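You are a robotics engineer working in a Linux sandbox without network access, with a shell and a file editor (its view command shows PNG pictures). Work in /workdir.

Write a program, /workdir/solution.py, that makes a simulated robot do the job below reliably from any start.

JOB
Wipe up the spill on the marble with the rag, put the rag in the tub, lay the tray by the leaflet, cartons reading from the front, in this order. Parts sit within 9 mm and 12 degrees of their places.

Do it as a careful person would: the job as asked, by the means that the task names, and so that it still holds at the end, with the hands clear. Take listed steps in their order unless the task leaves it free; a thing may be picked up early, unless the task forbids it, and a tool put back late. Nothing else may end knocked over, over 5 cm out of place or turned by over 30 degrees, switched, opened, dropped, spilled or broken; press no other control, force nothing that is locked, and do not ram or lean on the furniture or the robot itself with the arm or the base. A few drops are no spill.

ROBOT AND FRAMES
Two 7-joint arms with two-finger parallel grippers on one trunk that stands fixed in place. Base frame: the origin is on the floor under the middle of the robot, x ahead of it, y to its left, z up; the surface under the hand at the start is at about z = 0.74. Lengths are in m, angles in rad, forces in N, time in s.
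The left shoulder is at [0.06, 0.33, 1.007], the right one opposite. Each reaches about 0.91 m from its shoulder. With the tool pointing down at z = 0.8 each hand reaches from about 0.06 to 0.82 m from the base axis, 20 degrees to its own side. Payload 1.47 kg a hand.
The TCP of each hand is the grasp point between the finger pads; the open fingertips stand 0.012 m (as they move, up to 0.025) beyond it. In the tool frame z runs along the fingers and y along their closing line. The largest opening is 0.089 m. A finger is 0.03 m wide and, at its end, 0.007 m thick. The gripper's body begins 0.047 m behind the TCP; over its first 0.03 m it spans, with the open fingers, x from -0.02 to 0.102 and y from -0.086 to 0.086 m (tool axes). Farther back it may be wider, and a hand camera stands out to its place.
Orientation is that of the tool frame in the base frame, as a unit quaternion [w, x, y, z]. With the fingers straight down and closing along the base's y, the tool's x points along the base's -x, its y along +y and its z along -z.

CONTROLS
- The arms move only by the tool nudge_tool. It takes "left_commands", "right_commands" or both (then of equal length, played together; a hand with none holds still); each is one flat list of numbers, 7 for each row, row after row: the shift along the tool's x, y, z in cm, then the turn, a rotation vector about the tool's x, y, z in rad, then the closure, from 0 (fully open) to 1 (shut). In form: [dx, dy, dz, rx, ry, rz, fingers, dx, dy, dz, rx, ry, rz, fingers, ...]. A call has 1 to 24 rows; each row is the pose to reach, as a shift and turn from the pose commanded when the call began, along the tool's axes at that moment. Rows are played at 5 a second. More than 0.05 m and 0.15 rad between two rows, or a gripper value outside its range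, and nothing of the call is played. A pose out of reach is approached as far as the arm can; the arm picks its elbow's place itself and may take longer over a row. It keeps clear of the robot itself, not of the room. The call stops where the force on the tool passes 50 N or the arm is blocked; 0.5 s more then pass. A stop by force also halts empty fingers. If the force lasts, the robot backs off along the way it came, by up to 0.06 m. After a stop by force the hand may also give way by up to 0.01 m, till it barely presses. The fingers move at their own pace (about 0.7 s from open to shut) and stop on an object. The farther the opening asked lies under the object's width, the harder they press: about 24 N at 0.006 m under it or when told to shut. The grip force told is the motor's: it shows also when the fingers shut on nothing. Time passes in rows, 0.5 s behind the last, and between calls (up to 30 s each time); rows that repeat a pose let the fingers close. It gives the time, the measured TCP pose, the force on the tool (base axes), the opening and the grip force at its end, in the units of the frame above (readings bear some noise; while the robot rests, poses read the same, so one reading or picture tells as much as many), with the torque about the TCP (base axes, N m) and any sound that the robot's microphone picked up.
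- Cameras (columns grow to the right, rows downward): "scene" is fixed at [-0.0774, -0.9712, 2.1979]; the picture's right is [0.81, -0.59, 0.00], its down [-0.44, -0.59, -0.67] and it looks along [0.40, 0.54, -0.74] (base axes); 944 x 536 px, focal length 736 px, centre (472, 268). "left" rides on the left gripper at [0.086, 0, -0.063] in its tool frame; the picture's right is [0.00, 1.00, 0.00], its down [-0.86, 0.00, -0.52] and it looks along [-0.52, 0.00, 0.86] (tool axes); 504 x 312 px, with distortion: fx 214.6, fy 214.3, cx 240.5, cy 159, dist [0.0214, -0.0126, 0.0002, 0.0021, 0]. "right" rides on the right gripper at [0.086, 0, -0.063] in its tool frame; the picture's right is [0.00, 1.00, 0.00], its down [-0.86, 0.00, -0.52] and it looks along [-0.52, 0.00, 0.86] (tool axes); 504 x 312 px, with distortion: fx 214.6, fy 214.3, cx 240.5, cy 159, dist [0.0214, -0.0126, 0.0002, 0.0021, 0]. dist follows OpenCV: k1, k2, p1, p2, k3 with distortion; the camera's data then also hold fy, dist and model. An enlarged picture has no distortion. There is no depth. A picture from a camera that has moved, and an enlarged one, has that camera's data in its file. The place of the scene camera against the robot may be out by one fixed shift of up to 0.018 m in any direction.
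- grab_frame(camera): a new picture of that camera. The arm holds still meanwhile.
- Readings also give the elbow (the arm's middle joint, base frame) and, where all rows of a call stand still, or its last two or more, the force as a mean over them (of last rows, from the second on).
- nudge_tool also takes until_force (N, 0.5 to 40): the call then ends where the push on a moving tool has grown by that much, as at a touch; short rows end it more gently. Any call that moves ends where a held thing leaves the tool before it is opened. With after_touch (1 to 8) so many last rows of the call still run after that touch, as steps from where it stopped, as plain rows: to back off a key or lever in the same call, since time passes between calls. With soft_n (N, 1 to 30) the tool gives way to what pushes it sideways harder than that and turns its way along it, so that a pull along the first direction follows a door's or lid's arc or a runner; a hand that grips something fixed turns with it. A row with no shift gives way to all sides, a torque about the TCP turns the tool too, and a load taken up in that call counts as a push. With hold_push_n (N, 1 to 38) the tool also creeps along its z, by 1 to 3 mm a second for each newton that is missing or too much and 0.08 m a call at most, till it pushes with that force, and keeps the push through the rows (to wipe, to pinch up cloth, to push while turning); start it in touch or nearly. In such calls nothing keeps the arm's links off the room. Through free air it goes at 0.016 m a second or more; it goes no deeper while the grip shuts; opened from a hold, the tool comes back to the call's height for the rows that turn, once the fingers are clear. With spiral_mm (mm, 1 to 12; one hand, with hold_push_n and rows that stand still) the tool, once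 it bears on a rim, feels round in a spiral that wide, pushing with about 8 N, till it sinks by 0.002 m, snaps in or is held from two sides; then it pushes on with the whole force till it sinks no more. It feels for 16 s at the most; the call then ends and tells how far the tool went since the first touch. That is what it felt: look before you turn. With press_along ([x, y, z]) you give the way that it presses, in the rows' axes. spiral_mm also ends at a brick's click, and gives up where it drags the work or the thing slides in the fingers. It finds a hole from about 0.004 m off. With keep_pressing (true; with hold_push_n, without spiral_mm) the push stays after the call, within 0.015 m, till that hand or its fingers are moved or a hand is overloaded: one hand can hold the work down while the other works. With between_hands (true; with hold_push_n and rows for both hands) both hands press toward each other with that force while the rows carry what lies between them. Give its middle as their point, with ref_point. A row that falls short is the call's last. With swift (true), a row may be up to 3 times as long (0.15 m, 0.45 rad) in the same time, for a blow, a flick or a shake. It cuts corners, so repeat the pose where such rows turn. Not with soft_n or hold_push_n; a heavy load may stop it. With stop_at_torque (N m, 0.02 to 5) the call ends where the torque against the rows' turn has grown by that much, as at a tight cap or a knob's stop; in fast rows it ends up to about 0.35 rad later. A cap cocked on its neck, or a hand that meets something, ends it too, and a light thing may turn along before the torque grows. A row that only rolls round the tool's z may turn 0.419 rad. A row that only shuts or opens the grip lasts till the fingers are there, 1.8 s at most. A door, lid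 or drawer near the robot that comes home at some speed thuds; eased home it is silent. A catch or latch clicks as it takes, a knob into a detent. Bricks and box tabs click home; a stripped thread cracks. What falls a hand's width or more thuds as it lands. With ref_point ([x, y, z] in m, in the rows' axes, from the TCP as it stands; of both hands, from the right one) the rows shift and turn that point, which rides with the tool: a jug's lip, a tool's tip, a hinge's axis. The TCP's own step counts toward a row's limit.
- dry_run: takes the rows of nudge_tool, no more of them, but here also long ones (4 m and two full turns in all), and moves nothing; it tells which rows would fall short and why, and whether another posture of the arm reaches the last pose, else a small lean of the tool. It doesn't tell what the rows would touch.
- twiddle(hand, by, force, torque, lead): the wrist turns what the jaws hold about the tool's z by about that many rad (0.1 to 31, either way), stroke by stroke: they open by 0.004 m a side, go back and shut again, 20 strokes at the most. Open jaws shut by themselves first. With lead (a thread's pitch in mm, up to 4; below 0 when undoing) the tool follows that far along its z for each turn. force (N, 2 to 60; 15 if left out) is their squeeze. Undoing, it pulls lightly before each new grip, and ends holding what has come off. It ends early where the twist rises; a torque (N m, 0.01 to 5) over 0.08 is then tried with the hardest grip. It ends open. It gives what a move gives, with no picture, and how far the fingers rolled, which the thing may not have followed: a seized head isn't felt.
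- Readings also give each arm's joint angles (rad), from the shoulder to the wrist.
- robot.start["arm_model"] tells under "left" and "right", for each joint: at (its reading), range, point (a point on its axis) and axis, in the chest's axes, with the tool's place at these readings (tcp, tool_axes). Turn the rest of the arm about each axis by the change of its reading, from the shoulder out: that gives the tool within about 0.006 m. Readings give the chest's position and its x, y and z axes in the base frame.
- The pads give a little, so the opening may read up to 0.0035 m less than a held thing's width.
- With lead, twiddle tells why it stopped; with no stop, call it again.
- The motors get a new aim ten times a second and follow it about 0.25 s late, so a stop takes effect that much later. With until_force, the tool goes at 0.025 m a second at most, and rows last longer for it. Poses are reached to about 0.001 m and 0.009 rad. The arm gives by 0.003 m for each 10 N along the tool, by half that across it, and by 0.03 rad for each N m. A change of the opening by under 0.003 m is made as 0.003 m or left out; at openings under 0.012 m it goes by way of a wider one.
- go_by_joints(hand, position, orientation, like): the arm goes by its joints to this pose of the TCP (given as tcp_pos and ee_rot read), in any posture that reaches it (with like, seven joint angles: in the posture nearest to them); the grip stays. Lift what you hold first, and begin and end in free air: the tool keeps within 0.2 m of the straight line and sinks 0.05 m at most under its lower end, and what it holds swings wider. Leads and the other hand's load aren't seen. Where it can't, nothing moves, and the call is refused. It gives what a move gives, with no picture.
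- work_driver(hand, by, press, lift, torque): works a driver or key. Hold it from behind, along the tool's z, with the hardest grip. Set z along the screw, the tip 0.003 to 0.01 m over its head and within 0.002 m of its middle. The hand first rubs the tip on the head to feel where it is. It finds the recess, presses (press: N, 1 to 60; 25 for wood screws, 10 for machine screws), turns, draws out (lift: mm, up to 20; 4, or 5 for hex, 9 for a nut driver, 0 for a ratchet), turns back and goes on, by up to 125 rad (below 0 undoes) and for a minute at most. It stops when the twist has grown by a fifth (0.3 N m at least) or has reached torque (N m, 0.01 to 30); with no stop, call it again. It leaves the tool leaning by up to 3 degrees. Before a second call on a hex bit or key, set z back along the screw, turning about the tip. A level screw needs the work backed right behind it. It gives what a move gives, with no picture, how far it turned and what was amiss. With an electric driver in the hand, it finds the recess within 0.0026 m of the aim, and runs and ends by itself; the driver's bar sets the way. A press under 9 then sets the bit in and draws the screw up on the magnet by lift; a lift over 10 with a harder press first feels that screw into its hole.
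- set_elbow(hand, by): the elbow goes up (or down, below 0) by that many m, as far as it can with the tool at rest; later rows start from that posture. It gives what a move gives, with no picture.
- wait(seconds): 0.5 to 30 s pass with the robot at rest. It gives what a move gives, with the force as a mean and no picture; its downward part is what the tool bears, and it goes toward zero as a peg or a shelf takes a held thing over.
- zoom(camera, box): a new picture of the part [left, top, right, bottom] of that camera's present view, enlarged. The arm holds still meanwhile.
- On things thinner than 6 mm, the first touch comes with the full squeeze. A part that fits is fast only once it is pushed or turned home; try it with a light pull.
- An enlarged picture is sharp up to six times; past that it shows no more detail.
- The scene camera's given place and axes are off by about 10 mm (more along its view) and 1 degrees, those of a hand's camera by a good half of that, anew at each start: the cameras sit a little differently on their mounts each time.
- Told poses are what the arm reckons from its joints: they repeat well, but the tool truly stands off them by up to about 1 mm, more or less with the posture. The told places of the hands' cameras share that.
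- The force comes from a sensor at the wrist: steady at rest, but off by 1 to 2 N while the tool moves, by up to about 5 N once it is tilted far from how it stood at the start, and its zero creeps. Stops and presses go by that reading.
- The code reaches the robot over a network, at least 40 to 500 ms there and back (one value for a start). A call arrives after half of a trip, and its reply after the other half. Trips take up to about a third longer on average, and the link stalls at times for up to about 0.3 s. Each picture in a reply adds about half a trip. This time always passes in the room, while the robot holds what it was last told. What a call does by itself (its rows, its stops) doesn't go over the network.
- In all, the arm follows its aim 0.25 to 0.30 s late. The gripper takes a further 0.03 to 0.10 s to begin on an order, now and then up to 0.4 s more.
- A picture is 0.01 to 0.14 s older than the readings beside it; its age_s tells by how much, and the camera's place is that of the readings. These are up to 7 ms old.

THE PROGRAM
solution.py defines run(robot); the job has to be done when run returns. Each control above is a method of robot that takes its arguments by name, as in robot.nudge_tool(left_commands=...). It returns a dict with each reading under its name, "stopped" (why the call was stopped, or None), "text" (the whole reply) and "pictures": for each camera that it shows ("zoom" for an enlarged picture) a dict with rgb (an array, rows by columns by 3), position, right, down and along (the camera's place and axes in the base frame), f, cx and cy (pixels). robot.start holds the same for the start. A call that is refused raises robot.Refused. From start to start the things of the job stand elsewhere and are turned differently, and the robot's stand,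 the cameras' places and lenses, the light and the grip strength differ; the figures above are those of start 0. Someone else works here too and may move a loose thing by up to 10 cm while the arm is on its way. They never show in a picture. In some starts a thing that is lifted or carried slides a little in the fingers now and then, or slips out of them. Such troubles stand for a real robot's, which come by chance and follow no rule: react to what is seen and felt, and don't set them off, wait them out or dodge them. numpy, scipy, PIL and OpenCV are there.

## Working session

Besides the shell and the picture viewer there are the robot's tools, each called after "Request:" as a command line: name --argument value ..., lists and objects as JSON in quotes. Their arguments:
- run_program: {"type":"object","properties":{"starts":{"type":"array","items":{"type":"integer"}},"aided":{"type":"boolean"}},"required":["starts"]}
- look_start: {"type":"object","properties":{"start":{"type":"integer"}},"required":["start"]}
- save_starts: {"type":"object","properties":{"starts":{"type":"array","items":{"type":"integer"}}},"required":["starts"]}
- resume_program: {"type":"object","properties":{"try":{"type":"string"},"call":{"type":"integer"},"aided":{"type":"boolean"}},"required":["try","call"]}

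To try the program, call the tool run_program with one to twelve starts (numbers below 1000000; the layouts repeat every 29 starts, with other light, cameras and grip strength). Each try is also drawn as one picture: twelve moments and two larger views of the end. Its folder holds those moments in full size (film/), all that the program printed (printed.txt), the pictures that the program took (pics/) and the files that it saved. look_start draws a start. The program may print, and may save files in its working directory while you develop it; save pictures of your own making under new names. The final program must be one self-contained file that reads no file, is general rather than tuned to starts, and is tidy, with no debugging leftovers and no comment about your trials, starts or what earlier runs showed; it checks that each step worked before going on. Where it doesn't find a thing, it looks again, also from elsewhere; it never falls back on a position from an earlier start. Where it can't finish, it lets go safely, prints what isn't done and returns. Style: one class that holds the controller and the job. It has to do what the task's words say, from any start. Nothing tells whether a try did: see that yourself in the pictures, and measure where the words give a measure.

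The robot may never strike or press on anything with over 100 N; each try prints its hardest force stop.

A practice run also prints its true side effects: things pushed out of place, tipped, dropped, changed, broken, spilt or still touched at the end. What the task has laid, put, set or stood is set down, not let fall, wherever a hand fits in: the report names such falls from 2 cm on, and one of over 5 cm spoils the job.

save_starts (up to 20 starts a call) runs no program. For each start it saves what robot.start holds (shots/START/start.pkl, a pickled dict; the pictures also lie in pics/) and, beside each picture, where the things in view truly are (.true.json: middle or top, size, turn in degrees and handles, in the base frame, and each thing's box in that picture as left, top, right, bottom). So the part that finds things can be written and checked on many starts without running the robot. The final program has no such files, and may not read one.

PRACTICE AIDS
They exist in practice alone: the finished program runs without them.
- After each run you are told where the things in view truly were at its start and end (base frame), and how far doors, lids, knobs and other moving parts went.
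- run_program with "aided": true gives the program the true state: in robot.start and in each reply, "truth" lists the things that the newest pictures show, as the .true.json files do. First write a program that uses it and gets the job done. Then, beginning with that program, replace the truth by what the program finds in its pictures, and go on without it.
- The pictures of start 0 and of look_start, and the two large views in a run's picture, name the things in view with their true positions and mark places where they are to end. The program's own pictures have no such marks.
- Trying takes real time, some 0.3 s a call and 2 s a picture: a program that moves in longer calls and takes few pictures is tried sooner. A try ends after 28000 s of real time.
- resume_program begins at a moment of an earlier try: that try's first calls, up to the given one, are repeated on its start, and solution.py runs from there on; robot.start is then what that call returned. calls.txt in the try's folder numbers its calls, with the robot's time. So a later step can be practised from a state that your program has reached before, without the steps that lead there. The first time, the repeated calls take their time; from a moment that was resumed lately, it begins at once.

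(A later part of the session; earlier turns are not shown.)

```bash
cd /workdir && cat src/b_see.py
```

```text
def calibrate(views, middle):
    """How a hand's camera sits on its mount: the correction under which the marble's veins agree in all views.

    Returns the correction and the miss that is left, in m."""
    step, count, radius = 0.0015, 440, 18
    ticks = (np.arange(count) - count / 2) * step
    grid = np.stack(np.broadcast_arrays(middle[0] + ticks[:, None], middle[1] + ticks[None, :], TABLE), -1)
    bare = [morph(v.valid & (v.saturation < 0.12) & (v.shade > 0.5) & (v.rgb.max(2) < 250), cv2.MORPH_ERODE, 3)
            for v in views]
    mount, left_over = np.zeros(6), np.inf
    for reach in (26, 6, 3):
        placed, maps, pairs = [remount(v, mount) for v in views], [], []
        for view, mask in zip(placed, bare):
            pixels = project(view, grid)
            level, weight = sample(np.log(view.value), pixels), sample(mask, pixels)
            fine, coarse = (blur(level * weight, s) / (blur(weight, s) + 1e-4) for s in (1.2, 5))
            maps.append((np.clip(fine - coarse, -0.06, 0.06) * weight, weight))
        for i, j in itertools.combinations(range(len(views)), 2):
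            for u, v in itertools.product(range(radius + reach, count - radius - reach, 14), repeat=2):
                patch = np.s_[u - radius:u + radius + 1, v - radius:v + radius + 1]
                if maps[i][1][patch].mean() < 0.97 or maps[j][1][patch].mean() < 0.9 or maps[i][0][patch].std() < 0.005:
                    continue
                wide = radius + reach
                score = cv2.matchTemplate(maps[j][0][u - wide:u + wide + 1, v - wide:v + wide + 1], maps[i][0][patch],
                                          cv2.TM_CCOEFF_NORMED)
                k, m = np.unravel_index(score.argmax(), score.shape)
                if score[k, m] > 0.72 and 0 < min(k, m) and max(k, m) < 2 * reach:
                    peak = [(a - c) / (2 * (a - 2 * b + c)) for a, b, c in (score[k - 1:k + 2, m], score[k, m - 1:m + 2])]
                    twin = grid[u, v] + step * np.array([k + peak[0] - reach, m + peak[1] - reach, 0])
                    pairs.append((i, j, *project(placed[i], grid[u, v]), *project(placed[j], twin)))
        if len(pairs) < 30:
            return mount, np.inf
        pairs = np.array(pairs)
        index, rows = pairs[:, :2].astype(int), np.arange(len(pairs))

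        def misses(x):
            spots = np.array([unproject(remount(v, x), pairs[:, 2:].reshape(-1, 2, 2), TABLE) for v in views])
            apart = spots[index[:, 0], rows, 0, :2] - spots[index[:, 1], rows, 1, :2]
            return np.r_[apart.ravel() * 1000, x[:3] / 0.01, x[3:] / 0.02]

        for loss in ("soft_l1", "cauchy"):
            result = least_squares(misses, mount, loss=loss, f_scale=0.5, x_scale=0.01)
            mount, left_over = result.x, np.median(abs(result.fun)) / 1000
    return mount, left_over


def find_leaflet(views):
    """The leaflet's pose, from the coloured patches of its print; None if they are not seen."""
    marks = np.array([(u, v * np.cos(LEAFLET_SLOPE) - SIZE["leaflet"][1] / 2, TABLE + v * np.sin(LEAFLET_SLOPE))
                      for _, u, v in PRINT])
    patches = [[np.array([pixels_of(b).mean(0) for b in blobs(colour_mask(view, name), 6)] + [(-1e4, -1e4)])
                for name, _, _ in PRINT] for view in views]

    def misses(poses):
        c, s = np.cos(poses[:, 2]), np.sin(poses[:, 2])
        columns = []
        for k, (x, y, z) in enumerate(marks):
            points = np.c_[poses[:, 0] + c * x - s * y, poses[:, 1] + s * x + c * y, np.full(len(poses), z)]
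            for view, seen in zip(views, patches):
                columns.append(np.linalg.norm(project(view, points)[:, None] - seen[k], axis=2).min(1))
        return np.minimum(np.array(columns).T, 8)

    poses = block(np.arange(0.6, 1.15, 0.01), np.arange(-0.3, 0.6, 0.01), FRONT + np.arange(-0.6, 0.61, 0.1))
    for span in (0.003, 0.001):
        best = poses[misses(poses).sum(1).argmin()]
        poses = best + block(*[np.arange(-6, 7) * span] * 2, np.arange(-6, 7) * span * 5)
    best = poses[misses(poses).sum(1).argmin()]
    found = misses(best[None]).reshape(len(marks), -1).min(1) < 3
    return resting("leaflet", best[:2], best[2]) if found.sum() >= 5 else None


def millimetre(view, pose):
    """Pixels to a millimetre at this pose."""
    return 0.001 * view.f / max((pose[:3, 3] - view.position) @ view.axes[:, 2], 0.02)


def share_seen(view, points):
    """The part of the hull of these points that is in the picture and not behind a finger."""
    if ((points - view.position) @ view.axes[:, 2]).min() < 0.01:
        return 0.0
    return min(1.0, (painted(view, points) & view.valid).sum() / (cv2.contourArea(outline(view, points)) + 1e-6))


def edge_points(view, blob):
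    """The points of a blob's border that are the thing's own edge: not in a dent, nor a finger's or the picture's."""
    border = np.concatenate(cv2.findContours(blob.astype(np.uint8), cv2.RETR_EXTERNAL, cv2.CHAIN_APPROX_NONE)[0])[:, 0]
    hull = cv2.fillConvexPoly(np.zeros(blob.shape, np.uint8), cv2.convexHull(border), 1)
    depth = cv2.distanceTransform(hull, cv2.DIST_L2, 3)
    border = border[(view.inner & (depth < 3 + 0.06 * depth.max()))[border[:, 1], border[:, 0]]]
    return border[::max(1, len(border) // 300)].astype(float)


def fit_outline(view, hull, edges, pose):
    """Slides and turns a pose till the hull's outline lies on the edge points; also gives the part that then do."""
    unit = max(1.0, 0.8 * millimetre(view, pose))

    def moved(x):
        return pose @ frame((0.05 * x[0], 0.05 * x[1], 0), 0.5 * x[2])

    def misses(x):
        pixels = project(view, apply(moved(x), hull))
        corners = pixels[cv2.convexHull(pixels.astype(np.float32), returnPoints=False)[:, 0]]
        sides = np.roll(corners, -1, 0) - corners
        normals = sides[:, ::-1] * (1, -1) / (np.linalg.norm(sides, axis=1)[:, None] + 1e-9)
        return np.r_[((edges @ normals.T - (corners * normals).sum(1)).max(1) + 0.5) / unit, x]

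    x = np.zeros(3)
    for loss, scale in (("soft_l1", 2.0), ("cauchy", 1.0)):
        result = least_squares(misses, x, loss=loss, f_scale=scale, max_nfev=30, ftol=1e-4)
        x = result.x
    return moved(x), np.mean(abs(result.fun[:len(edges)]) < 2.2)


def filled(blob):
    borders = cv2.findContours(blob.astype(np.uint8), cv2.RETR_EXTERNAL, cv2.CHAIN_APPROX_NONE)[0]
    return cv2.drawContours(np.zeros(blob.shape, np.uint8), borders, -1, 1, -1) > 0


def outlined(view, blob, pose, hull):
    """The part of a hull's outline, as far as it is in view, that the blob's border follows."""
    line = morph(painted(view, apply(pose, hull)), cv2.MORPH_GRADIENT, 1) & view.inner
    near = morph(blob, cv2.MORPH_GRADIENT, max(2, round(2.5 * millimetre(view, pose))))
    return (near & line).sum() / max(20, line.sum())


def rectangle(points):
    """Middle, sides (the longer first) and yaw of the smallest rectangle round these points, seen from above."""
    middle, sides, angle = cv2.minAreaRect((points[:, :2] * 1000).astype(np.float32))
    return np.array(middle) / 1000, np.sort(sides)[::-1] / 1000, np.radians(angle) + (sides[0] < sides[1]) * PI / 2


def patches_of(view, name, level):
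    """The patches of a thing's colour that are not too large for it: (mask, middle, sides, yaw) of each."""
    length, width, height = SIZE[KIND[name]]
    scale = 0.001 * view.f / (view.position[2] - TABLE)
    mask = morph(colour_mask(view, name, level), cv2.MORPH_CLOSE, max(1, int(1.5 * scale)))
    for blob in blobs(mask, 0.08 * length * width * 1e6 * scale ** 2):
        blob = filled(blob) & view.valid
        middle, sides, yaw = rectangle(unproject(view, pixels_of(blob), TABLE + height * 0.6))
        if sides[0] < 1.3 * length + 2 * height and 0.5 * width < sides[1] < 1.5 * width + 2 * height:
            yield blob, middle, sides, yaw


def sight_large(view, name, level, floor_at):
    """Fits the tray, the tub or the rag to each patch of its colour; yields (pose, agreement from 0 to 1)."""
    for blob, middle, _, yaw in patches_of(view, name, level):
        pose, edges = resting(name, middle, yaw), edge_points(view, blob)
        if name == "rag":
            yield pose, min(1.0, blob.sum() / painted(view, apply(pose, HULL[name])).sum() / 0.35)
        elif len(edges) >= 20:
            pose, on_edge = max((fit_outline(view, HULL[name], edges, pose @ frame(yaw=turn)) for turn in (0, PI / 2)),
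                                key=lambda fit: fit[1])
            yield pose, min(outlined(view, blob, pose, HULL[name]) + 0.1, on_edge + 0.15, 1.0)


def edge_steps(view, kind, poses):
    """The change of colour across each piece of a carton's edges, for each of some poses that lie close together.

    Also gives which pieces are in view, and which belong to the outline."""
    corners, middle = HULL[kind], poses[len(poses) // 2]
    pixels = project(view, apply(middle, corners))
    order = cv2.convexHull(pixels.astype(np.float32), returnPoints=False)[:, 0]
    contour = {tuple(sorted(pair)) for pair in zip(order, np.roll(order, 1))}
    points, normals, outer = [], [], []
    for a, b in sorted(contour | {(1, 3), (3, 7), (5, 7), (1, 5)}):
        side = pixels[b] - pixels[a]
        count = round(np.linalg.norm(corners[b] - corners[a]) / 0.009)
        if np.linalg.norm(side) > 3 * count:
            points.append(np.linspace(corners[a], corners[b], 4 * count + 2)[1:-1])
            normals += [side[::-1] * (1, -1) / np.linalg.norm(side)] * 4 * count
            outer += [(a, b) in contour] * count
    if not points:
        return np.zeros((len(poses), 1)), np.zeros((len(poses), 1), bool), np.ones(1, bool)
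    pixels = project(view, carried(poses, np.concatenate(points)))
    across = np.array(normals) * np.clip(0.9 * millimetre(view, middle), 1.2, 2.2)
    steps = (sample(view.logarithm, pixels + across) - sample(view.logarithm, pixels - across))
    seen = sample(view.inner, pixels).reshape(len(poses), -1, 4).min(2) > 0.99
    return abs(steps.reshape(len(poses), -1, 4, 3).mean(2)).max(2) * seen, seen, np.array(outer)


def fit_edges(view, kind, pose, stages):
    """Moves a carton's pose onto its edges, trying in each stage all the given changes of it (in its own frame).

    Returns the pose and the part of its visible outline along which there is an edge."""
    for changes in stages:
        poses = pose @ changes
        steps, seen, outer = edge_steps(view, kind, poses)
        best = np.where(seen, np.sqrt(np.minimum(steps, 1.0)), 0.25).sum(1).argmax()
        pose = poses[best]
    return pose, (steps[best, outer] > 0.07).sum() / max(8, seen[best, outer].sum())


def level_changes(along, across, turn):
    """All changes of a pose in its level plane; each of the three ranges is (step, steps to either side)."""
    return np.array([frame((x, y, 0), yaw) for x, y, yaw in
                     block(*(step * np.arange(-count, count + 1) for step, count in (along, across, turn)))])


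FINE = level_changes((0.0005, 3), (0.0005, 3), (0.005, 3))
SEARCH = {"long": [level_changes((0, 0), (0.0013, 7), (0.013, 7)), level_changes((0.0012, 55), (0, 0), (0, 0)), FINE],
          "small": [level_changes((0.0015, 5), (0.0015, 5), (0.045, 5)), level_changes((0.0007, 2), (0.0007, 2), (0.015, 3)), FINE]}


def has_colour(view, name, pose):
    """Whether the top of a carton in this pose shows its colour, be it pale under a sheen."""
    top = painted(view, apply(pose, HULL[KIND[name]][1::2] * (0.9, 0.8, 1))) & view.valid
    if top.sum() < 20:
        return False
    if name in COLOUR:
        return colour_mask(view, name, 2)[top].mean() > 0.4
    return colour_mask(view, name, 2)[top].mean() > 0.25 and np.median((view.value * view.saturation)[top]) < 0.07


def sight_carton(view, name, guess):
    """Fits a carton near a guessed pose; gives (pose, agreement from 0 to 1)."""
    pose, on_edge = fit_edges(view, KIND[name], guess, SEARCH[KIND[name]])
    return pose, on_edge * has_colour(view, name, pose)


def sight_cartons(view, name, level, floor_at):
    """Fits a carton to each patch of its colour; yields (pose, agreement from 0 to 1)."""
    for blob, middle, _, yaw in patches_of(view, name, level):
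        pose, edges = resting(name, middle, yaw, floor_at(middle)), edge_points(view, blob)
        if KIND[name] == "small" and len(edges) >= 20:
            pose = max((fit_outline(view, HULL["small"], edges, pose @ frame(yaw=turn)) for turn in (0, PI / 4)),
                       key=lambda fit: fit[1])[0]
        yield sight_carton(view, name, pose)


def bottle_masks(view, pose):
    """The pixels of a bottle's body, of its black cap and of the coloured disc on that."""
    body, cap, top = (painted(view, apply(pose, points)) for points in (HULL["bottle"], CAP, LID))
    height = apply(np.linalg.inv(pose), view.position)[2]
    top &= height > 0.029
    cap &= ~(top if height > 0.0155 else body)
    return body & ~cap & ~top, cap, top


def cap_contrast(view, cap, coloured):
    if min((cap & view.valid).sum(), (coloured & view.valid).sum()) < 3:
        return -1.0
    return 1 - np.median(view.value[cap & view.valid]) / np.percentile(view.value[coloured & view.valid], 70)


def match_standing(view, name, pose):
    """Shifts a standing bottle to where its body, black cap and coloured top fit best; gives (pose, agreement)."""
    colour = (colour_mask(view, name, 2) * np.clip(view.shade / 0.3, 0, 1)).astype(np.float32)
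    dark = np.clip((0.75 - view.shade) / 0.45, 0, 1).astype(np.float32)
    for reach in (22, 5, 0):
        body, cap, top = bottle_masks(view, pose)
        if min((cap & view.valid).sum(), ((body | top) & view.valid).sum()) < 3:
            return pose, 0.0
        halo = morph(body | cap, cv2.MORPH_DILATE, max(2, int(3 * millimetre(view, pose)))) & ~(body | cap | top)
        if reach:
            x, y, w, h = cv2.boundingRect(halo.astype(np.uint8))
            pad = int(reach * millimetre(view, pose)) + 1
            score = sum(cv2.matchTemplate(np.pad(image, pad)[y:y + h + 2 * pad, x:x + w + 2 * pad],
                                          weights[y:y + h, x:x + w].astype(np.float32), cv2.TM_CCORR)
                        for image, weights in ((colour, 0.5 * body + 1.0 * top - 0.5 * cap - 0.3 * halo),
                                               (dark, 1.0 * cap - 1.0 * top - 0.3 * halo)))
            shift = np.array(np.unravel_index(score.argmax(), score.shape))[::-1] - pad
            anchor = apply(pose, (0, 0, 0.022))
            pose = frame(unproject(view, project(view, anchor) + shift, anchor[2]) - anchor) @ pose
    lid, alone = 1.0, 1.35 - colour[halo].mean()
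    if (top & view.valid).sum() > 20:
        lid = (colour_mask(view, name, 3) & (view.shade > 0.3))[top].mean() + 0.45
        alone = max(alone, dark[cap].mean() + 0.1)
    return pose, min(colour[(body | top) & view.valid].mean() + 0.1, cap_contrast(view, cap, body | top) + 0.5, lid, alone, 1.0)


def match_lying(view, name, pose):
    """Fits a lying bottle's body to the patch of its colour; gives (pose, agreement)."""
    near = painted(view, apply(pose, HULL["bottle"] * (2, 2, 1.5)))
    for blob in blobs(colour_mask(view, name, 1) & (view.shade > 0.2) & near, 30)[:1]:
        blob, edges, tipped = filled(blob), edge_points(view, blob), frame(pitch=PI / 2)
        if len(edges) >= 12:
            level, on_edge = fit_outline(view, apply(tipped, HULL["bottle"]), edges, pose @ tipped.T)
            body, cap, _ = bottle_masks(view, level @ tipped)
            overlap = (body & blob).sum() / ((body & view.valid) | blob).sum()
            return level @ tipped, 0.12 + 0.75 * overlap + 0.25 * on_edge - max(0.0, 0.5 - cap_contrast(view, cap, body))
    return pose, 0.0


def sight_bottles(view, name, level, floor_at):
    """Fits a bottle, standing or else lying, to each patch of its colour; yields (pose, agreement from 0 to 1)."""
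    scale = 0.001 * view.f / (view.position[2] - TABLE)
    for blob in blobs(colour_mask(view, name, level) & (view.shade > 0.3), 40 * scale ** 2):
        fits = []
        for height, longest in ((0.025, 0.1), (0.058, 0.03)):
            middle, sides, yaw = rectangle(unproject(view, pixels_of(blob), TABLE + height))
            if sides[0] < longest:
                fits.append(match_standing(view, name, resting(name, middle, 0, floor_at(middle))))
        middle, sides, yaw = rectangle(unproject(view, pixels_of(blob), TABLE + 0.012))
        if 0.03 < sides[0] < 0.08 and sides[1] < 0.04 and all(agreement < 0.88 for _, agreement in fits):
            fits += [match_lying(view, name, frame((*middle, floor_at(middle) + 0.0115), yaw + turn, PI / 2) @ frame((0, 0, 0.007)))
                     for turn in (0, PI)]
        yield from fits


def read_print(view, name, pose):
    """Turns a carton's pose so that its logo is where the print has it; None if the logo is not plain to see."""
    x, y, radius = LOGO[KIND[name]]
    top, ink = SIZE[KIND[name]][2] / 2, view.balanced.min(2)
    turned = [pose @ frame(yaw=turn) for turn in np.arange(0, 2 * PI, PI if KIND[name] == "long" else PI / 2)]
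    centres = block(*[c + np.arange(-4, 5) * 0.0005 for c in (x, y)], (top,))[:, None]
    scores = []
    for candidate in turned:
        on, off = (sample(ink, project(view, apply(candidate, centres + circle(r, 0)))) for r in (radius, radius + 0.0022))
        scores.append(np.percentile((on - off) / (on + off + 0.05), 25, axis=1).max())
    second, best = np.sort(scores)[-2:]
    return turned[int(np.argmax(scores))] if best > 0.07 and best > 2.5 * second else None


def refit(view, name, pose):
    """Fits a part near a pose; gives (pose, agreement from 0 to 1)."""
    return (sight_carton if KIND[name] != "bottle" else match_lying if lying(pose) else match_standing)(view, name, pose)


def distinct(sightings, apart):
    """The sightings, best first, without those that lie nearer than that to a better one."""
    ranked = sorted(sightings, key=lambda sighting: -sighting[1])
    return [s for k, s in enumerate(ranked) if all(gap(s[0], better[0]) > apart for better in ranked[:k])]


SIGHT = {"long": sight_cartons, "small": sight_cartons, "bottle": sight_bottles,
         "tray": sight_large, "tub": sight_large, "rag": sight_large}
```

```bash
cd /workdir && cat src/c_geom.py; cat dev/spy.py; cat mk.sh
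```

```text
def extent(name, pose):
    """Points that span the whole of a thing."""
    return apply(pose, np.r_[HULL["bottle"], CAP] if KIND[name] == "bottle" else HULL[KIND[name]])


def outside(*parts):
    """Signed distance to a solid, from the signed distances to the bounds that make it."""
    parts = np.array(np.broadcast_arrays(*parts))
    return np.linalg.norm(np.maximum(parts, 0), axis=0) + np.minimum(parts.max(0), 0)


def footprint_distance(kind, x, y):
    radius = {"tray": 0.028, "tub": 0.01, "bottle": 0.0115}.get(kind, 0.0)
    return outside(abs(x) - SIZE[kind][0] / 2 + radius, abs(y) - SIZE[kind][1] / 2 + radius) - radius


def distance(name, pose, points):
    """How far points are from a thing; of the tray and the tub only the rim counts."""
    kind = KIND[name]
    x, y, z = np.moveaxis((points - pose[:3, 3]) @ pose[:3, :3], -1, 0)
    _, depth, height = SIZE[kind]
    beside = footprint_distance(kind, x, y)
    if kind in ("tray", "tub"):
        return outside(abs(beside + 0.004) - 0.004, z - height / 2)
    if kind == "leaflet":
        face = (z + height / 2) * np.cos(LEAFLET_SLOPE) - (y + depth / 2) * np.sin(LEAFLET_SLOPE)
        return np.maximum(face, outside(beside, z - height / 2)) - 0.006
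    return outside(beside, abs(z) - height / 2)


def clearance(points, things):
    """The least distance of each set of points (along the last axis but one) from any of the things."""
    least = np.full(points.shape[:-2], 0.05)
    low, high = points.reshape(-1, 3).min(0), points.reshape(-1, 3).max(0)
    for name, pose in things.items():
        if outside(*np.maximum(low - pose[:3, 3], pose[:3, 3] - high)) < np.linalg.norm(SIZE[KIND[name]]) / 2 + 0.05:
            least = np.minimum(least, distance(name, pose, points).min(-1))
    return least


def rim_points(name, pose, spacing=0.008):
    """Points all round the foot and the top of a thing."""
    length, width, height = SIZE[KIND[name]]
    along, across = (np.linspace(-s / 2, s / 2, int(s / spacing) + 2) for s in (length, width))
    heights = (-height / 2, height / 2)
    points = np.r_[block(along, across[[0, -1]], heights), block(along[[0, -1]], across, heights)]
    return apply(pose, points[footprint_distance(KIND[name], *points.T[:2]) < 0.002])


def lying(pose):
    return pose[2, 2] < 0.7


def flat(name, pose):
    """Whether a part stands upright on the marble or on the tray's floor."""
    return pose[2, 2] > 0.998 and pose[2, 3] < TABLE + TRAY_FLOOR + SIZE[KIND[name]][2] / 2 + 0.002


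def surface(things, points):
    """How high the marble, or what lies on it, is under each point."""
    heights = np.full(len(points), TABLE)
    for name, pose in things.items():
        if KIND[name] in ("tray", "tub", "long", "small"):
            x, y, _ = apply(np.linalg.inv(frame(pose[:3, 3], yaw_of(pose))), points).T
            inside, top = -footprint_distance(KIND[name], x, y), pose[2, 3] + SIZE[KIND[name]][2] / 2
            if name in ("tray", "tub"):
                top = np.interp(inside, (0.004, 0.008), (top, TABLE + TRAY_FLOOR))
            heights = np.where(inside > 0, np.maximum(heights, top), heights)
    return heights


def settled(name, pose, things, eye):
    """How a part rests on the things under it, if it is where this pose is as seen from the eye."""
    length, width, height = SIZE[KIND[name]]
    sole, slopes, middle, turn = np.zeros((1, 3)), (0, 0), 0.0, 0.0
    if KIND[name] != "bottle":
        sole = block(*[np.linspace(0.002 - s / 2, s / 2 - 0.002, int(s / 0.004)) for s in (length, width)], (0,))
        slopes = (0.6, 0.6)
    elif lying(pose):
        sole = block(np.linspace(-0.027, 0.027, 14), np.linspace(-0.008, 0.008, 9), (0,))
        sole[:, 2] = width / 2 - np.sqrt(width ** 2 / 4 - sole[:, 1] ** 2)
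        height, slopes, middle, turn = width, (0.6, 0), -0.004, PI / 2
    level = frame(pose[:3, 3], yaw_of(pose))
    heights = surface(things, apply(level, sole))
    z, dx, dy = (heights[0], 0, 0) if np.ptp(heights) == 0 else linprog(
        (1, middle, 0), -np.c_[np.ones(len(sole)), sole[:, :2]], sole[:, 2] - heights,
        bounds=[(None, None)] + [(-slope, slope) for slope in slopes]).x
    level[:3, :3] = level[:3, :3] @ Rotation.from_euler("YX", (-np.arctan(dx), np.arctan(dy))).as_matrix()
    level[:3, 3] = eye + (pose[:3, 3] - eye) * (z + height / 2 / level[2, 2] - eye[2]) / (pose[2, 3] - eye[2])
    return level @ frame(pitch=turn)


def gripper_points(opening):
    """Points on the fingers, the gripper's body and the wrist, in the tool frame."""
    tip, half = tip_length(opening), opening / 2
    parts = [block(np.linspace(-0.02, 0.102, 8), np.linspace(-0.086, 0.086, 11), (-0.047,)),
             block((-0.03, 0.04, 0.115), (-0.086, 0, 0.086), (-0.08,)),
             block((-0.055, 0.03, 0.115), (-0.06, 0, 0.06), (-0.12,)),
             block((-0.06, 0.06), (-0.06, 0.06), (-0.18, -0.24))]
    for back, thick in ((0, 0.007), (0.006, 0.009), (0.012, 0.0115), (0.018, 0.014), (0.027, 0.015), (0.036, 0.017),
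                        (0.048, 0.024), (0.06, 0.03)):
        parts.append(block(np.linspace(-0.015, 0.015, 6), (-half - thick, -half, half, half + thick), (tip - back,)))
    return np.concatenate(parts)


def strain(hand, tools):
    """How hard tool poses are for an arm: 0 at ease, rising toward full stretch and the wrist's stop, then inf."""
    x, z = tools[:, :3, 0], tools[:, :3, 2]
    wrist = tools[:, :3, 3] - WRIST * z - SHOULDER[hand]
    outward = wrist - (wrist * z).sum(1)[:, None] * z
    outward /= np.linalg.norm(outward, axis=1)[:, None]
    stretch = np.linalg.norm(wrist - 0.076 * outward, axis=1)
    twist = np.arccos(np.clip((outward * x).sum(1), -1, 1))
    cost = np.maximum(stretch - 0.57, 0) * 12 + np.maximum(twist - 1.0, 0) ** 2 * 0.4
    across = -SIDE[hand] * (wrist + SHOULDER[hand])[:, 1]
    return np.where((stretch < 0.632) & (stretch > 0.22) & (twist < 2.5) & (across < 0.25), cost, np.inf)


def bearing(hand, pose):
    """The direction in which the wrist lies from the shoulder."""
    wrist = apply(tool_frame(pose), (0, 0, -WRIST)) - SHOULDER[hand]
    return np.arctan2(wrist[1], wrist[0])


def sway(hand, pose):
    """How far the tool's yaw is turned from the one at which the camera is on the side away from the shoulder."""
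    return wrap(pose[3] - bearing(hand, pose) - PI)


def unwound(hand, pose):
    """The tool pose with its yaw counted so that turning evenly between two of them never passes the wrist's stop."""
    return np.array([*pose[:3], bearing(hand, pose) + PI + sway(hand, pose), pose[4]])


def raised(pose, by):
    return pose + np.array([0, 0, by, 0, 0])


def between(a, b, step=0.04, turn=0.11):
    """Tool poses from a (left out) to b, no farther apart than step and turn."""
    count = np.ceil(max(np.linalg.norm(b[:3] - a[:3]) / step, np.linalg.norm(b[3:] - a[3:]) / turn, 1))
    return [a + (b - a) * k / count for k in range(1, int(count) + 1)]


def frames(poses):
    return np.array([tool_frame(pose) for pose in poses])


def list_grips(kind):
    """The ways to hold a kind of thing: the tool's frame in the thing's, the width between the pads, and a cost."""
    length, width, height = SIZE[kind]
    grips = []

    def add(tip, yaw, lean, size, cost, bite=0.0):
        tool = frame(tip, yaw, PI + lean) @ frame((0, 0, bite - tip_length(size)))
        grips.append(SimpleNamespace(tool=tool, width=size, cost=cost, steep=abs(lean) > 1))

    for lean in (0, 0.25, 0.45, 0.65):
        rise = 0.015 * np.sin(lean) - height / 2
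        if kind == "small":
            for k in range(4):
                add((0, 0, rise + 0.0065), k * PI / 2, lean, (width, length)[k % 2], lean ** 2)
        elif kind == "long":
            for yaw, offset in itertools.product((0, PI), np.arange(-3, 4) * 0.015):
                add((offset * np.cos(yaw), 0, rise + 0.0065), yaw, lean, width, lean ** 2 + 15 * abs(offset - 0.015))
        elif kind == "bottle":
            add((0, 0, 0.001), 0, lean, width, lean ** 2, 0.008)
        elif kind == "tray":
            for side, turn, offset in itertools.product((-1, 1), (0, PI), (-0.07, 0, 0.07)):
                add((offset, side * 0.085, rise + 0.006), turn, lean, 0.007, lean ** 2 + 8 * abs(offset))
    if kind == "bottle":
        for lean, bite in ((1.1, 0.003), (PI / 2, 0.007), (-PI / 2, 0.007), (1.9, 0.004), (-1.24, 0.004)):
            add((0, 0, -0.002), 0, lean, width, 2.0, bite)
    return grips


GRIPS = {kind: list_grips(kind) for kind in ("small", "long", "bottle", "tray")}


def spins(name, pose):
    """The poses in which a thing looks the same as in this one."""
    count = 1 if KIND[name] != "bottle" else 2 if lying(pose) else 18
    return np.array([pose @ frame(yaw=2 * PI * k / count) for k in range(count)])


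def grip_costs(hand, name, pose, things):
    """For each grip: the cost of coming down on the thing in this pose with it (inf: can't), and the tool's pose."""
    costs, poses = [], []
    for grip in GRIPS[KIND[name]]:
        askew = spins(name, pose) @ grip.tool
        options = [unwound(hand, tool_pose(tool)) for tool in askew]
        tools = frames(options)
        cost = np.maximum(strain(hand, tools), strain(hand, frame((0, 0, 0.09)) @ tools))
        cost += 0.01 * (1 - tools[:, 0, 0]) + 10 * abs(askew[:, 2, 1])
        cost[[abs(option[4]) > 1.15 or (option[4] > 0.8 and abs(sway(hand, option)) < 0.5) for option in options]] = np.inf
        can = np.isfinite(cost)
        if can.any():
            points = carried(tools[can], gripper_points(grip.width + 0.005))
            room = clearance(points, things) + 0.002
            fits = (room > 0) & (points[..., 2].min(1) > TABLE + 0.0015)
            cost[can] += np.where(fits, (np.maximum(0.012 - room, 0) / 0.007) ** 2, np.inf)
        costs.append(cost.min())
        poses.append(options[cost.argmin()])
    return np.array(costs), poses


def righted(pose):
    """The pose with the wrist over the same spot but the tool leaning little, so that the wrist can turn freely."""
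    lean = min(pose[4], 0.4)
    shift = WRIST * (np.sin(pose[4]) - np.sin(lean)) * np.array([np.cos(pose[3]), np.sin(pose[3])])
    return np.array([*pose[:2] + shift, pose[2], pose[3], lean])


def find_route(hand, start, goal, points, things):
    """Corner poses of the lowest way between two tool poses that keeps the points (tool frame) clear of all things."""
    start, goal = unwound(hand, start), unwound(hand, goal)
    along, inward = goal[:2] - start[:2], SHOULDER[hand][:2] - (start + goal)[:2] / 2
    sideways, inward = along[::-1] * (-1, 1) / (np.linalg.norm(along) + 1e-6), inward / np.linalg.norm(inward)
    detours = (None, 0.06 * sideways, -0.06 * sideways, 0.1 * inward, 0.2 * inward)
    turning = abs(sway(hand, start) - sway(hand, goal)) > 0.15
    for height, detour in itertools.product(np.arange(min(start[2], goal[2]), 1.2, 0.015), detours):
        ends = [raised(pose, max(0, height - pose[2])) for pose in (start, goal)]
        corners = [righted(pose) if turning and pose[4] > 0.5 else pose for pose in ends]
        if detour is not None:
            corners.insert(1, (corners[0] + corners[1]) / 2 + np.r_[detour, 0, 0, 0])
        corners = [ends[0]] + corners + [ends[1]]
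        tools = frames([p for a, b in zip(corners, corners[1:]) for p in between(a, b, 0.015, 0.12)])
        if np.isfinite(strain(hand, tools[1:])).all():
            swept = carried(tools, points)
            if swept[..., 2].min() > TABLE + 0.012 and clearance(swept, things).min() > 0.011:
                return corners + [goal]
    return None


def viewpoints(hand, target, reach, aside):
    """Tool poses from which the camera sees a point from that far, each from another direction.

    With aside (rad), the point lies high in the picture and that far to one side, clear of what the hand holds."""
    outward = np.arctan2(*(target - SHOULDER[hand])[1::-1]) + PI
    for turn, lean in ((0, 0.4), (0, 0.9), (0.9, 0.1), (-0.9, 0.1), (0, 0.05), (0.6, 0.85), (-0.6, 0.85), (0, 1.15),
                       (1.7, 0.1), (-1.7, 0.1)):
        for side in {aside, -aside}:
            pose = np.array([0, 0, 0, outward + turn, lean])
            dip = 0.25 if side else 0.47
            sight = np.array([-np.sin(dip) * np.cos(side), np.sin(side), np.cos(dip) * np.cos(side)])
            pose[:3] = target - apply(tool_frame(pose), CAMERA + reach * sight)
            yield pose


# ======== development wrapper ========
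import pickle, time, time as _time, traceback
REAL = 4000; DROP = 0; SEED = 0; RAGDROP = 0
_TN = {'tray': 'guest tray', 'tub': 'tub', 'rag': 'rag', 'leaflet': 'leaflet'}
def _tn(n): return _TN.get(n, n + (' bottle' if KIND[n] == 'bottle' else ' carton'))
_cal = calibrate; _left = []
def calibrate(views, middle):
    r = _cal(views, middle); _left.append(round(r[1] * 1000, 2)); return r
class Spy(TrayJob):
    def __init__(self, robot):
        super().__init__(robot); self.truth = {}; self.n = 0; self.log = []; self.t0 = _time.time()
        self.note(self.state)
    def note(self, reply):
        for t in reply.get('truth') or []: self.truth[t['name']] = t
    def say(self, *a):
        print('[%d %.0fs r%.0f]' % (self.n, self.state['time_s'], _time.time() - self.t0), *a, file=self.__dict__.setdefault('fh', open('spy.txt', 'w')) if 'fh' not in self.__dict__ else self.fh, flush=True)
    def call(self, control, **a):
        if time.time() - self.t0 > REAL: raise KeyboardInterrupt('too long')
        try: r = super().call(control, **a)
        except self.robot.Refused as e:
            self.say('REFUSED', control, str(e)[:150]); raise
        self.n += 1; self.note(r)
        if self.n > LIMIT: raise KeyboardInterrupt('too many calls')
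        if r.get('stopped') and 'until_force' not in a: self.say('STOP', r['stopped'])
        if 'sound' in r['text'].lower() or 'thud' in r['text']: self.say('SOUND', [l for l in r['text'].split('\n') if 'ound' in l or 'thud' in l])
        if control in ('grab_frame', 'zoom'):
            h = a['camera']; p = dict(list(r['pictures'].values())[0]); p.pop('rgb')
            self.log.append(dict(n=self.n, pic=p, hand=h, tool=self.tool(h), opening=self.opening(h), truth=dict(self.truth), things=dict(self.things),
                                 held=self.held and dict(vars(self.held)), where=[f.name for f in traceback.extract_stack()[-9:-1]]))
        return r
    def err(self, name, pose=None):
        t = self.truth.get(_tn(name)); pose = self.things[name] if pose is None else pose
        if not t: return 'at %s %.0f' % (pose[:3, 3].round(3), np.degrees(yaw_of(pose)))
        c = np.array(t.get('centre', t.get('top')))
        y = np.degrees(wrap(yaw_of(pose) - np.radians(t.get('yaw', 0)), PI if name in ('tray', 'tub') else 2 * PI)) if KIND[name] not in ('bottle', 'rag') else 0
        return 'at %s err %s %.1f tilt %s%s' % (pose[:2, 3].round(3), ((pose[:2, 3] - c[:2]) * 1000).round(1), y, t.get('tilt'), (' LYING' if lying(pose) else '') + ('' if name not in PLACES or flat(name, pose) else ' PROPPED z %.3f/%.3f tilt %.0f' % (pose[2, 3], c[2], np.degrees(np.arccos(pose[2, 2])))))
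    def locate(self, view, name):
        ok = super().locate(view, name)
        self.say('  locate', view.hand, name, self.err(name) if ok else 'NO'); return ok
    def set_up_camera(self, hand, y):
        r = super().set_up_camera(hand, y); self.say('camera', hand, len(r), (self.mount[hand] * 1000).round(1), self.white[hand].round(), _left); return r
    def look_for_leaflet(self, *a):
        super().look_for_leaflet(*a); self.say('leaflet', self.err('leaflet'))
    def pick(self, name, plan):
        self.say('pick', name, plan.hand, plan.pick.round(3), '->', getattr(plan, 'place', np.zeros(0)).round(3), 'cost %.1f' % getattr(plan, 'cost', 0))
        ok = super().pick(name, plan); self.say('  picked', ok, self.opening(plan.hand), self.state[plan.hand + '_joint angles']); return ok
    def lower(self, hand, pose, force=3.0, step=0.003):
        r = super().lower(hand, pose, force, step)
        if r: self.say('  touch %.1f above aim' % ((self.pose(hand)[2] - pose[2]) * 1000), 'z %.4f' % self.pose(hand)[2], self.state[hand + '_wrist_force'])
        return r
    def look_at_spill(self, s):
        r = super().look_at_spill(s); self.say('spill', len(r), (r.min(0).round(3), r.max(0).round(3)) if len(r) else ''); return r
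    def find(self, name, hand=None):
        self.say(' find', name, 'missed' if name in self.missed else ''); return super().find(name, hand)
    def swing(self, hand, pose):
        self.say('  swing', hand); return super().swing(hand, pose)
    def untwist(self, hand):
        self.say('  untwist', hand, self.state[hand + '_joint angles']); super().untwist(hand)
    def rub(self, points):
        self.say('rub', len(points), self.opening(self.held.hand)); super().rub(points); self.say('rubbed', self.opening(self.held.hand))
    def release(self):
        self.say('  release', self.held.name, self.pose(self.held.hand).round(3)); super().release()
    def put(self, plan):
        rng = self.__dict__.setdefault('rng', np.random.default_rng(SEED + int(abs(self.state['left_tcp_pos'][0]) * 1e5)))
        done = self.__dict__.setdefault('dropped', set()); name, hand = self.held.name, plan.hand
        if name not in done and rng.random() < DROP * (1.5 if KIND[name] == 'bottle' else 1):
            done.add(name); self.rise(hand, 0.035)
            route = find_route(hand, self.pose(hand), raised(plan.place, 0.032), self.hand_points(hand), self.obstacles())
            poses = [self.pose(hand)]
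            for c in route:
                if abs(unwound(hand, c) - poses[-1]).max() > 2e-4: poses += between(poses[-1], unwound(hand, c), 0.025, 0.1)
            d = np.array([np.linalg.norm(p[:2] - poses[-1][:2]) for p in poses])
            k = max(2, int(np.argmin(abs(d - rng.uniform(0.02, 0.17))))); k = min(k, len(poses) - 1)
            poses = poses[1:k + 1] + [poses[min(k + 1, len(poses) - 1)]] * 2
            if KIND[name] == 'bottle' and rng.random() < 0.6:
                t = -np.sign(poses[-1][4] - 0.3)
                poses = poses[:-2] + [poses[-3] + np.array([0, 0, 0, 0, 0.1 * t * i]) for i in (1, 2, 3, 4, 4, 4)]
            self.say('DROP', name, poses[-1].round(3)); held, self.held = self.held, None; c = self.closure[hand]
            self.play(hand, poses, [c] * (len(poses) - 3) + [c - 0.17] * 3)
            self.play(hand, [raised(self.pose(hand), 0.03)]); self.held = held; held.least = np.inf
            raise RuntimeError('DROPPED ' + name)
        done.add(name); super().put(plan)
    def backing(self, view, name, pose=None):
        r = super().backing(view, name, pose)
        if name == 'rag': self.say('  backing rag %.2f' % r)
        return r
    def travel(self, hand, goal, alone=True):
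        if RAGDROP and self.held and self.held.name == 'rag' and self.held.hand == hand and not self.__dict__.get('ragdropped'):
            rng = self.__dict__.setdefault('rng2', np.random.default_rng(SEED + int(abs(self.things['tray'][0, 3]) * 1e6)))
            self.rt = self.__dict__.get('rt', 0) + 1
            if rng.random() < 0.35 or self.rt >= 4:
                self.ragdropped = True
                route = find_route(hand, self.pose(hand), goal, self.hand_points(hand), self.obstacles())
                poses = [self.pose(hand)]
                for c in route:
                    if abs(unwound(hand, c) - poses[-1]).max() > 2e-4: poses += between(poses[-1], unwound(hand, c), 0.025, 0.1)
                poses = poses[1:max(2, int(len(poses) * rng.uniform(0.3, 1)))]; poses += [poses[-1]] * 3
                self.say('DROP rag', self.rt, poses[-1].round(3)); held, self.held = self.held, None
                self.play(hand, poses, [1.0] * (len(poses) - 4) + [0.5] * 4)
                self.held = held; held.least = np.inf
                raise RuntimeError('DROPPED rag')
        super().travel(hand, goal, alone)
    def wipe(self):
        if WIPE: super().wipe()
    def stow_rag(self):
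        if WIPE: super().stow_rag()
    def lay_tray(self):
        if LAY: super().lay_tray()
    def report(self):
        tr = self.truth.get('guest tray')
        if not tr: return
        out = []
        yaw = FRONT + wrap(np.radians(tr['yaw']) - FRONT, PI); T = resting('tray', tr['centre'], yaw)
        for n, xy in PLACES.items():
            t = self.truth.get(_tn(n))
            if t:
                d = (apply(np.linalg.inv(T), t['centre'])[:2] - xy) * 1000
                out.append('%s %.0f,%.0f %s t%s' % (n[:6], *d, '' if KIND[n] == 'bottle' else '%.0f' % np.degrees(wrap(np.radians(t['yaw']) - yaw)), t['tilt']))
        print('TRUE', tr['yaw'], ' | '.join(out))
def run(robot):
    job = Spy(robot)
    try: job.run()
    except KeyboardInterrupt as e: print('ABORT', e)
    finally:
        job.report(); print('calls', job.n, 'pics', len(job.log), 'sim', job.state['time_s'], 'real %.0f' % (_time.time() - job.t0))
        pickle.dump(dict(log=job.log, mount=job.mount, white=job.white), open('log.pkl', 'wb'))
#!/bin/sh
# ./mk.sh final | lay | wipe | all
cd /workdir; cat src/a_head.py src/b_see.py src/c_geom.py src/d_job.py > dev/sol.py
cp dev/sol.py solution.py
case "$1" in
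 final) ;;
 lay) cat dev/spy.py >> solution.py; echo "WIPE, LAY, LIMIT = False, True, ${2:-650}" >> solution.py;;
 drop) cat dev/spy.py >> solution.py; echo "WIPE, LAY, LIMIT, DROP, SEED = False, True, ${2:-900}, 0.4, ${3:-0}" >> solution.py;;
 ragdrop) cat dev/spy.py >> solution.py; echo "WIPE, LAY, LIMIT, RAGDROP, SEED = True, False, ${2:-400}, 1, ${3:-0}" >> solution.py;;
 wipe) cat dev/spy.py >> solution.py; echo "WIPE, LAY, LIMIT = True, False, ${2:-330}" >> solution.py;;
 *) cat dev/spy.py >> solution.py; echo "WIPE, LAY, LIMIT = True, True, ${2:-1000}" >> solution.py;;
esac
python -c "import solution" && wc -l src/*.py | tr '\n' ' '
```

```bash
cd /workdir && for s in 42 45 48; do echo "=== $s"; sed -n '/rubbed/,$p' runs/021_start$s/spy.txt | cut -c1-190 | head -70; done; ls runs/021_start42
```

```text
=== 42
[84 144s r349] rubbed 0.0176
[87 147s r376] spill 0 
[87 147s r376]  find tub 
[90 150s r406]   locate right tub at [ 0.727 -0.348] err [-1.3  2.1] -0.0 tilt 0
[90 150s r406] DROP rag 4 [ 0.687 -0.266  0.921  3.131  0.28 ]
[91 154s r420]   release rag [ 0.687 -0.266  0.921  3.127  0.277]
[93 156s r422]  find tub 
[97 159s r427]   locate right tub at [ 0.727 -0.349] err [-0.7  1. ] -0.0 tilt 0
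[98 159s r428]   locate right rag at [ 0.691 -0.262] err [-10.    2.9] 0.0 tilt None
[98 159s r428]  find rag 
[101 162s r431]   locate right rag at [ 0.693 -0.264] err [-8.1  1. ] 0.0 tilt None
[101 162s r431]   backing rag 0.76
[104 166s r434]   backing rag 0.72
[106 168s r437]   backing rag 0.72
[107 171s r449]   touch 17.9 above aim z 0.7699 [-0.2, -0.1, 1.3]
[110 179s r504]  find tub 
[113 181s r530]   locate right tub NO
[116 186s r571]   locate right tub NO
[118 190s r601]   locate right tub NO
[121 196s r636]   locate right tub NO
[124 203s r677]   locate right tub NO
[127 208s r715]   locate right tub NO
[129 212s r740]   locate right tub NO
[131 217s r759]   locate right tub NO
[133 222s r786]   locate right tub NO
[136 229s r832]   locate right tub NO
[139 236s r886]   locate right tub NO
[142 242s r918]   locate right tub NO
[145 248s r953]   locate right tub NO
[149 254s r990]   locate right tub NO
[152 266s r1050]   touch 19.9 above aim z 0.7749 [0.1, 0.4, 1.0]
[152 266s r1050]   release rag [ 0.692 -0.264  0.775  3.449  0.004]
[154 270s r1061]  find tub 
[158 274s r1067]   locate right tub NO
[161 277s r1070]   locate right tub NO
[165 284s r1078]   locate right tub NO
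[168 290s r1084]   locate right rag at [ 0.684 -0.236] err [-10.9   6.4] 0.0 tilt None
[169 290s r1085]   locate right tub at [ 0.41  -0.475] err [-3.  -0.9] 0.3 tilt 0
[170 290s r1086]   locate right rag at [ 0.684 -0.235] err [-11.    6.6] 0.0 tilt None
[170 290s r1086]  find rag 
[173 295s r1090]   locate right rag at [ 0.689 -0.242] err [-5.7  0.3] 0.0 tilt None
[173 295s r1090]   backing rag 0.73
[176 301s r1095]   backing rag 0.65
[178 304s r1098]   backing rag 0.67
[179 306s r1105]   touch 22.0 above aim z 0.7740 [0.1, 0.1, 2.7]
[182 314s r1143]  find tub 
[185 320s r1180]   locate right tub at [ 0.414 -0.473] err [0.8 0.6] -0.4 tilt 0
[188 329s r1224]   touch 23.1 above aim z 0.7931 [0.3, 0.2, 1.2]
[188 329s r1224]   release rag [ 0.415 -0.473  0.793  1.877 -0.003]
[190 333s r1232]  find tub 
[193 338s r1236]   locate right tub at [ 0.413 -0.474] err [-0.1  0.2] -0.1 tilt 0
[194 338s r1237]   locate right rag at [ 0.424 -0.472] err [-0.7 -2.8] 0.0 tilt None
=== 45
[93 137s r349] rubbed 0.0181
[96 140s r376] spill 0 
[96 140s r376]  find tub 
[99 143s r401]   locate right tub at [ 0.728 -0.397] err [0.4 3.1] 0.1 tilt 0
[99 143s r401] DROP rag 4 [ 0.694 -0.313  0.921  3.103  0.28 ]
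[100 146s r415]   release rag [ 0.693 -0.313  0.922  3.095  0.277]
[102 149s r418]  find tub 
[106 152s r425]   locate right tub at [ 0.729 -0.398] err [0.7 1.8] -0.1 tilt 0
[107 152s r425]   locate right rag at [ 0.693 -0.316] err [-9.6  5.8] 0.0 tilt None
[107 152s r425]  find rag 
[110 154s r429]   locate right rag at [ 0.697 -0.329] err [-6.  -7.4] 0.0 tilt None
[110 154s r429]   backing rag 0.86
[113 158s r432]   backing rag 0.77
[115 159s r436]   backing rag 0.67
[116 162s r447]   touch 15.5 above aim z 0.7675 [-0.1, 0.5, 2.3]
[119 170s r493]  find tub 
[122 172s r512]   locate right tub NO
[126 178s r545]   locate right tub NO
[128 181s r566]   locate right tub NO
[130 186s r595]   locate right tub NO
[133 193s r633]   locate right tub NO
[137 199s r659]   locate right tub NO
[139 203s r678]   locate right tub NO
[141 207s r699]   locate right tub NO
[143 211s r722]   locate right tub NO
[146 218s r761]   locate right tub NO
[149 224s r796]   locate right tub NO
[151 229s r820]   locate right tub NO
[154 234s r849]   locate right tub NO
[158 240s r880]   locate right tub NO
[162 253s r938]   touch 28.1 above aim z 0.7831 [-0.9, 0.7, -0.9]
[162 253s r938]   release rag [ 0.697 -0.329  0.783  3.18   0.008]
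[164 256s r950]  find tub 
[168 258s r955]   locate right tub at [ 0.736 -0.418] err [0.5 1.6] 0.2 tilt 0
[169 258s r956]   locate right rag at [ 0.691 -0.323] err [-14.2   4.8] 0.0 tilt None
[169 258s r956]  find rag 
[172 261s r959]   locate right rag at [ 0.696 -0.328] err [-9.   0.1] 0.0 tilt None
[172 261s r959]   backing rag 0.77
[175 264s r962]   backing rag 0.73
[177 266s r966]   backing rag 0.69
[178 269s r974]   touch 9.4 above aim z 0.7614 [-0.5, -0.1, 0.7]
[180 273s r992] STOP stopped in row 4 (right hand): the force on the tool passed its limit at 50 N (the readings are from after the stop); the commanded pose is now the measured one
[181 275s r1004]  find tub 
[184 278s r1023]   locate right tub NO
[188 284s r1054]   locate right tub NO
[191 288s r1087]   locate right tub NO
[193 293s r1116]   locate right tub NO
[196 300s r1160]   locate right tub NO
[200 305s r1192]   locate right tub NO
[202 310s r1215]   locate right tub NO
[205 314s r1239]   locate right tub NO
[207 318s r1260]   locate right tub NO
[210 325s r1297]   locate right tub NO
[213 331s r1338]   locate right tub NO
[215 336s r1365]   locate right tub NO
[217 340s r1391]   locate right tub NO
[221 346s r1417]   locate right tub NO
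[224 357s r1473]   touch 23.3 above aim z 0.7783 [0.1, 0.4, -1.1]
[224 357s r1473]   release rag [ 0.696 -0.327  0.778  3.124  0.004]
[226 360s r1480]  find tub 
[230 364s r1484]   locate right tub at [ 0.722 -0.417] err [0.7 0.8] 0.2 tilt 0
[231 364s r1484]   locate right rag at [ 0.691 -0.318] err [-15.5   5.5] 0.0 tilt None
[231 364s r1484]  find rag 
[234 366s r1487]   locate right rag at [ 0.698 -0.323] err [-8.4 -0.2] 0.0 tilt None
[234 366s r1487]   backing rag 0.73
[237 370s r1489]   backing rag 0.71
[239 372s r1492]   backing rag 0.72
[240 374s r1498]   touch 12.1 above aim z 0.7641 [-0.2, 0.5, 1.3]
[243 391s r1553]  find tub 
[246 394s r1568]   locate right tub NO
=== 48
[107 206s r417] rubbed 0.018
[111 212s r451] spill 0 
[111 212s r451]  find tub 
[111 212s r451] DROP rag 3 [0.513 0.    0.949 3.424 0.4  ]
[112 215s r462]   release rag [ 0.513 -0.     0.949  3.434  0.4  ]
[114 218s r463]  find tub 
[118 222s r470]   locate right tub at [ 0.779 -0.299] err [1.2 1. ] -0.2 tilt 0
[118 222s r470]   locate right rag NO
[118 222s r470]  find rag missed
[122 228s r476]   locate right rag at [0.525 0.   ] err [-5.1 -0.9] 0.0 tilt None
[122 228s r476]  find rag 
[125 231s r480]   locate right rag at [0.525 0.   ] err [-5.1 -0.8] 0.0 tilt None
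[125 231s r480]   backing rag 0.93
[130 243s r490]   backing rag 0.92
[132 246s r493]   backing rag 0.90
[133 248s r500]   touch 21.0 above aim z 0.7730 [-0.1, 0.1, 2.6]
[136 257s r540]  find tub 
[138 261s r560]   locate left tub NO
[141 267s r589]   locate left tub NO
[144 274s r617]   locate left tub NO
[147 281s r640]   locate left tub NO
[150 288s r672]   locate left tub NO
[153 295s r702]   locate left tub NO
[155 300s r725]   locate left tub NO
[158 306s r748]   locate left tub NO
[160 310s r766]   locate left tub NO
[163 317s r799]   locate left tub NO
[165 322s r823]   locate left tub NO
[168 331s r865]   locate left tub NO
[172 348s r934]   touch 31.1 above aim z 0.7861 [0.8, -0.4, 2.3]
[172 348s r934]   release rag [ 5.250e-01  1.000e-03  7.860e-01  3.372e+00 -0.000e+00]
[174 352s r942]  find tub 
[178 359s r951]   locate right tub at [ 0.779 -0.299] err [1.1 1.2] -0.3 tilt 0
[178 359s r951]   locate right rag NO
[178 359s r951]  find rag missed
[182 365s r957]   locate right rag at [0.525 0.016] err [-10.8  12.8] 0.0 tilt None
[182 365s r957]  find rag 
[185 368s r962]   locate right rag at [0.526 0.016] err [-10.  13.] 0.0 tilt None
[185 368s r962]   backing rag 0.66
[189 379s r973]   backing rag 0.72
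[191 382s r977]   backing rag 0.79
[192 385s r985]   touch 16.6 above aim z 0.7686 [-0.1, 0.0, 2.9]
[195 393s r1020]  find tub 
[197 397s r1040]   locate left tub NO
[199 402s r1066]   locate left tub NO
[202 409s r1100]   locate left tub NO
[204 414s r1122]   locate left tub NO
[207 422s r1160]   locate left tub NO
[209 426s r1182]   locate left tub NO
[211 432s r1203]   locate left tub NO
[214 438s r1226]   locate left tub NO
[216 442s r1243]   locate left tub NO
[219 448s r1268]   locate left tub NO
[221 453s r1293]   locate left tub NO
[224 462s r1338]   locate left tub NO
[228 479s r1405]   touch 23.9 above aim z 0.7789 [0.1, -0.3, 1.6]
[228 479s r1405]   release rag [ 5.260e-01  1.600e-02  7.790e-01  3.188e+00 -2.000e-03]
[230 483s r1412]  find tub 
[236 494s r1420]   locate right tub at [ 0.779 -0.299] err [1.3 0.7] -0.1 tilt 0
[236 494s r1420]   locate right rag NO
[236 494s r1420]  find rag missed
[239 499s r1424]   locate right rag at [0.531 0.024] err [-6.9  6.9] 0.0 tilt None
[239 499s r1424]  find rag 
[242 502s r1426]   locate right rag at [0.531 0.023] err [-7.3  6.3] 0.0 tilt None
[242 502s r1426]   backing rag 0.59
[248 516s r1433]   backing rag 0.60
[250 519s r1436]   backing rag 0.67
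[251 522s r1440]   touch 8.9 above aim z 0.7609 [-0.4, -0.1, 0.3]
[254 531s r1473]  find tub 
[256 536s r1494]   locate left tub NO
calls.txt
film
film.png
log.pkl
pics
printed.txt
solution.py
spy.txt
```

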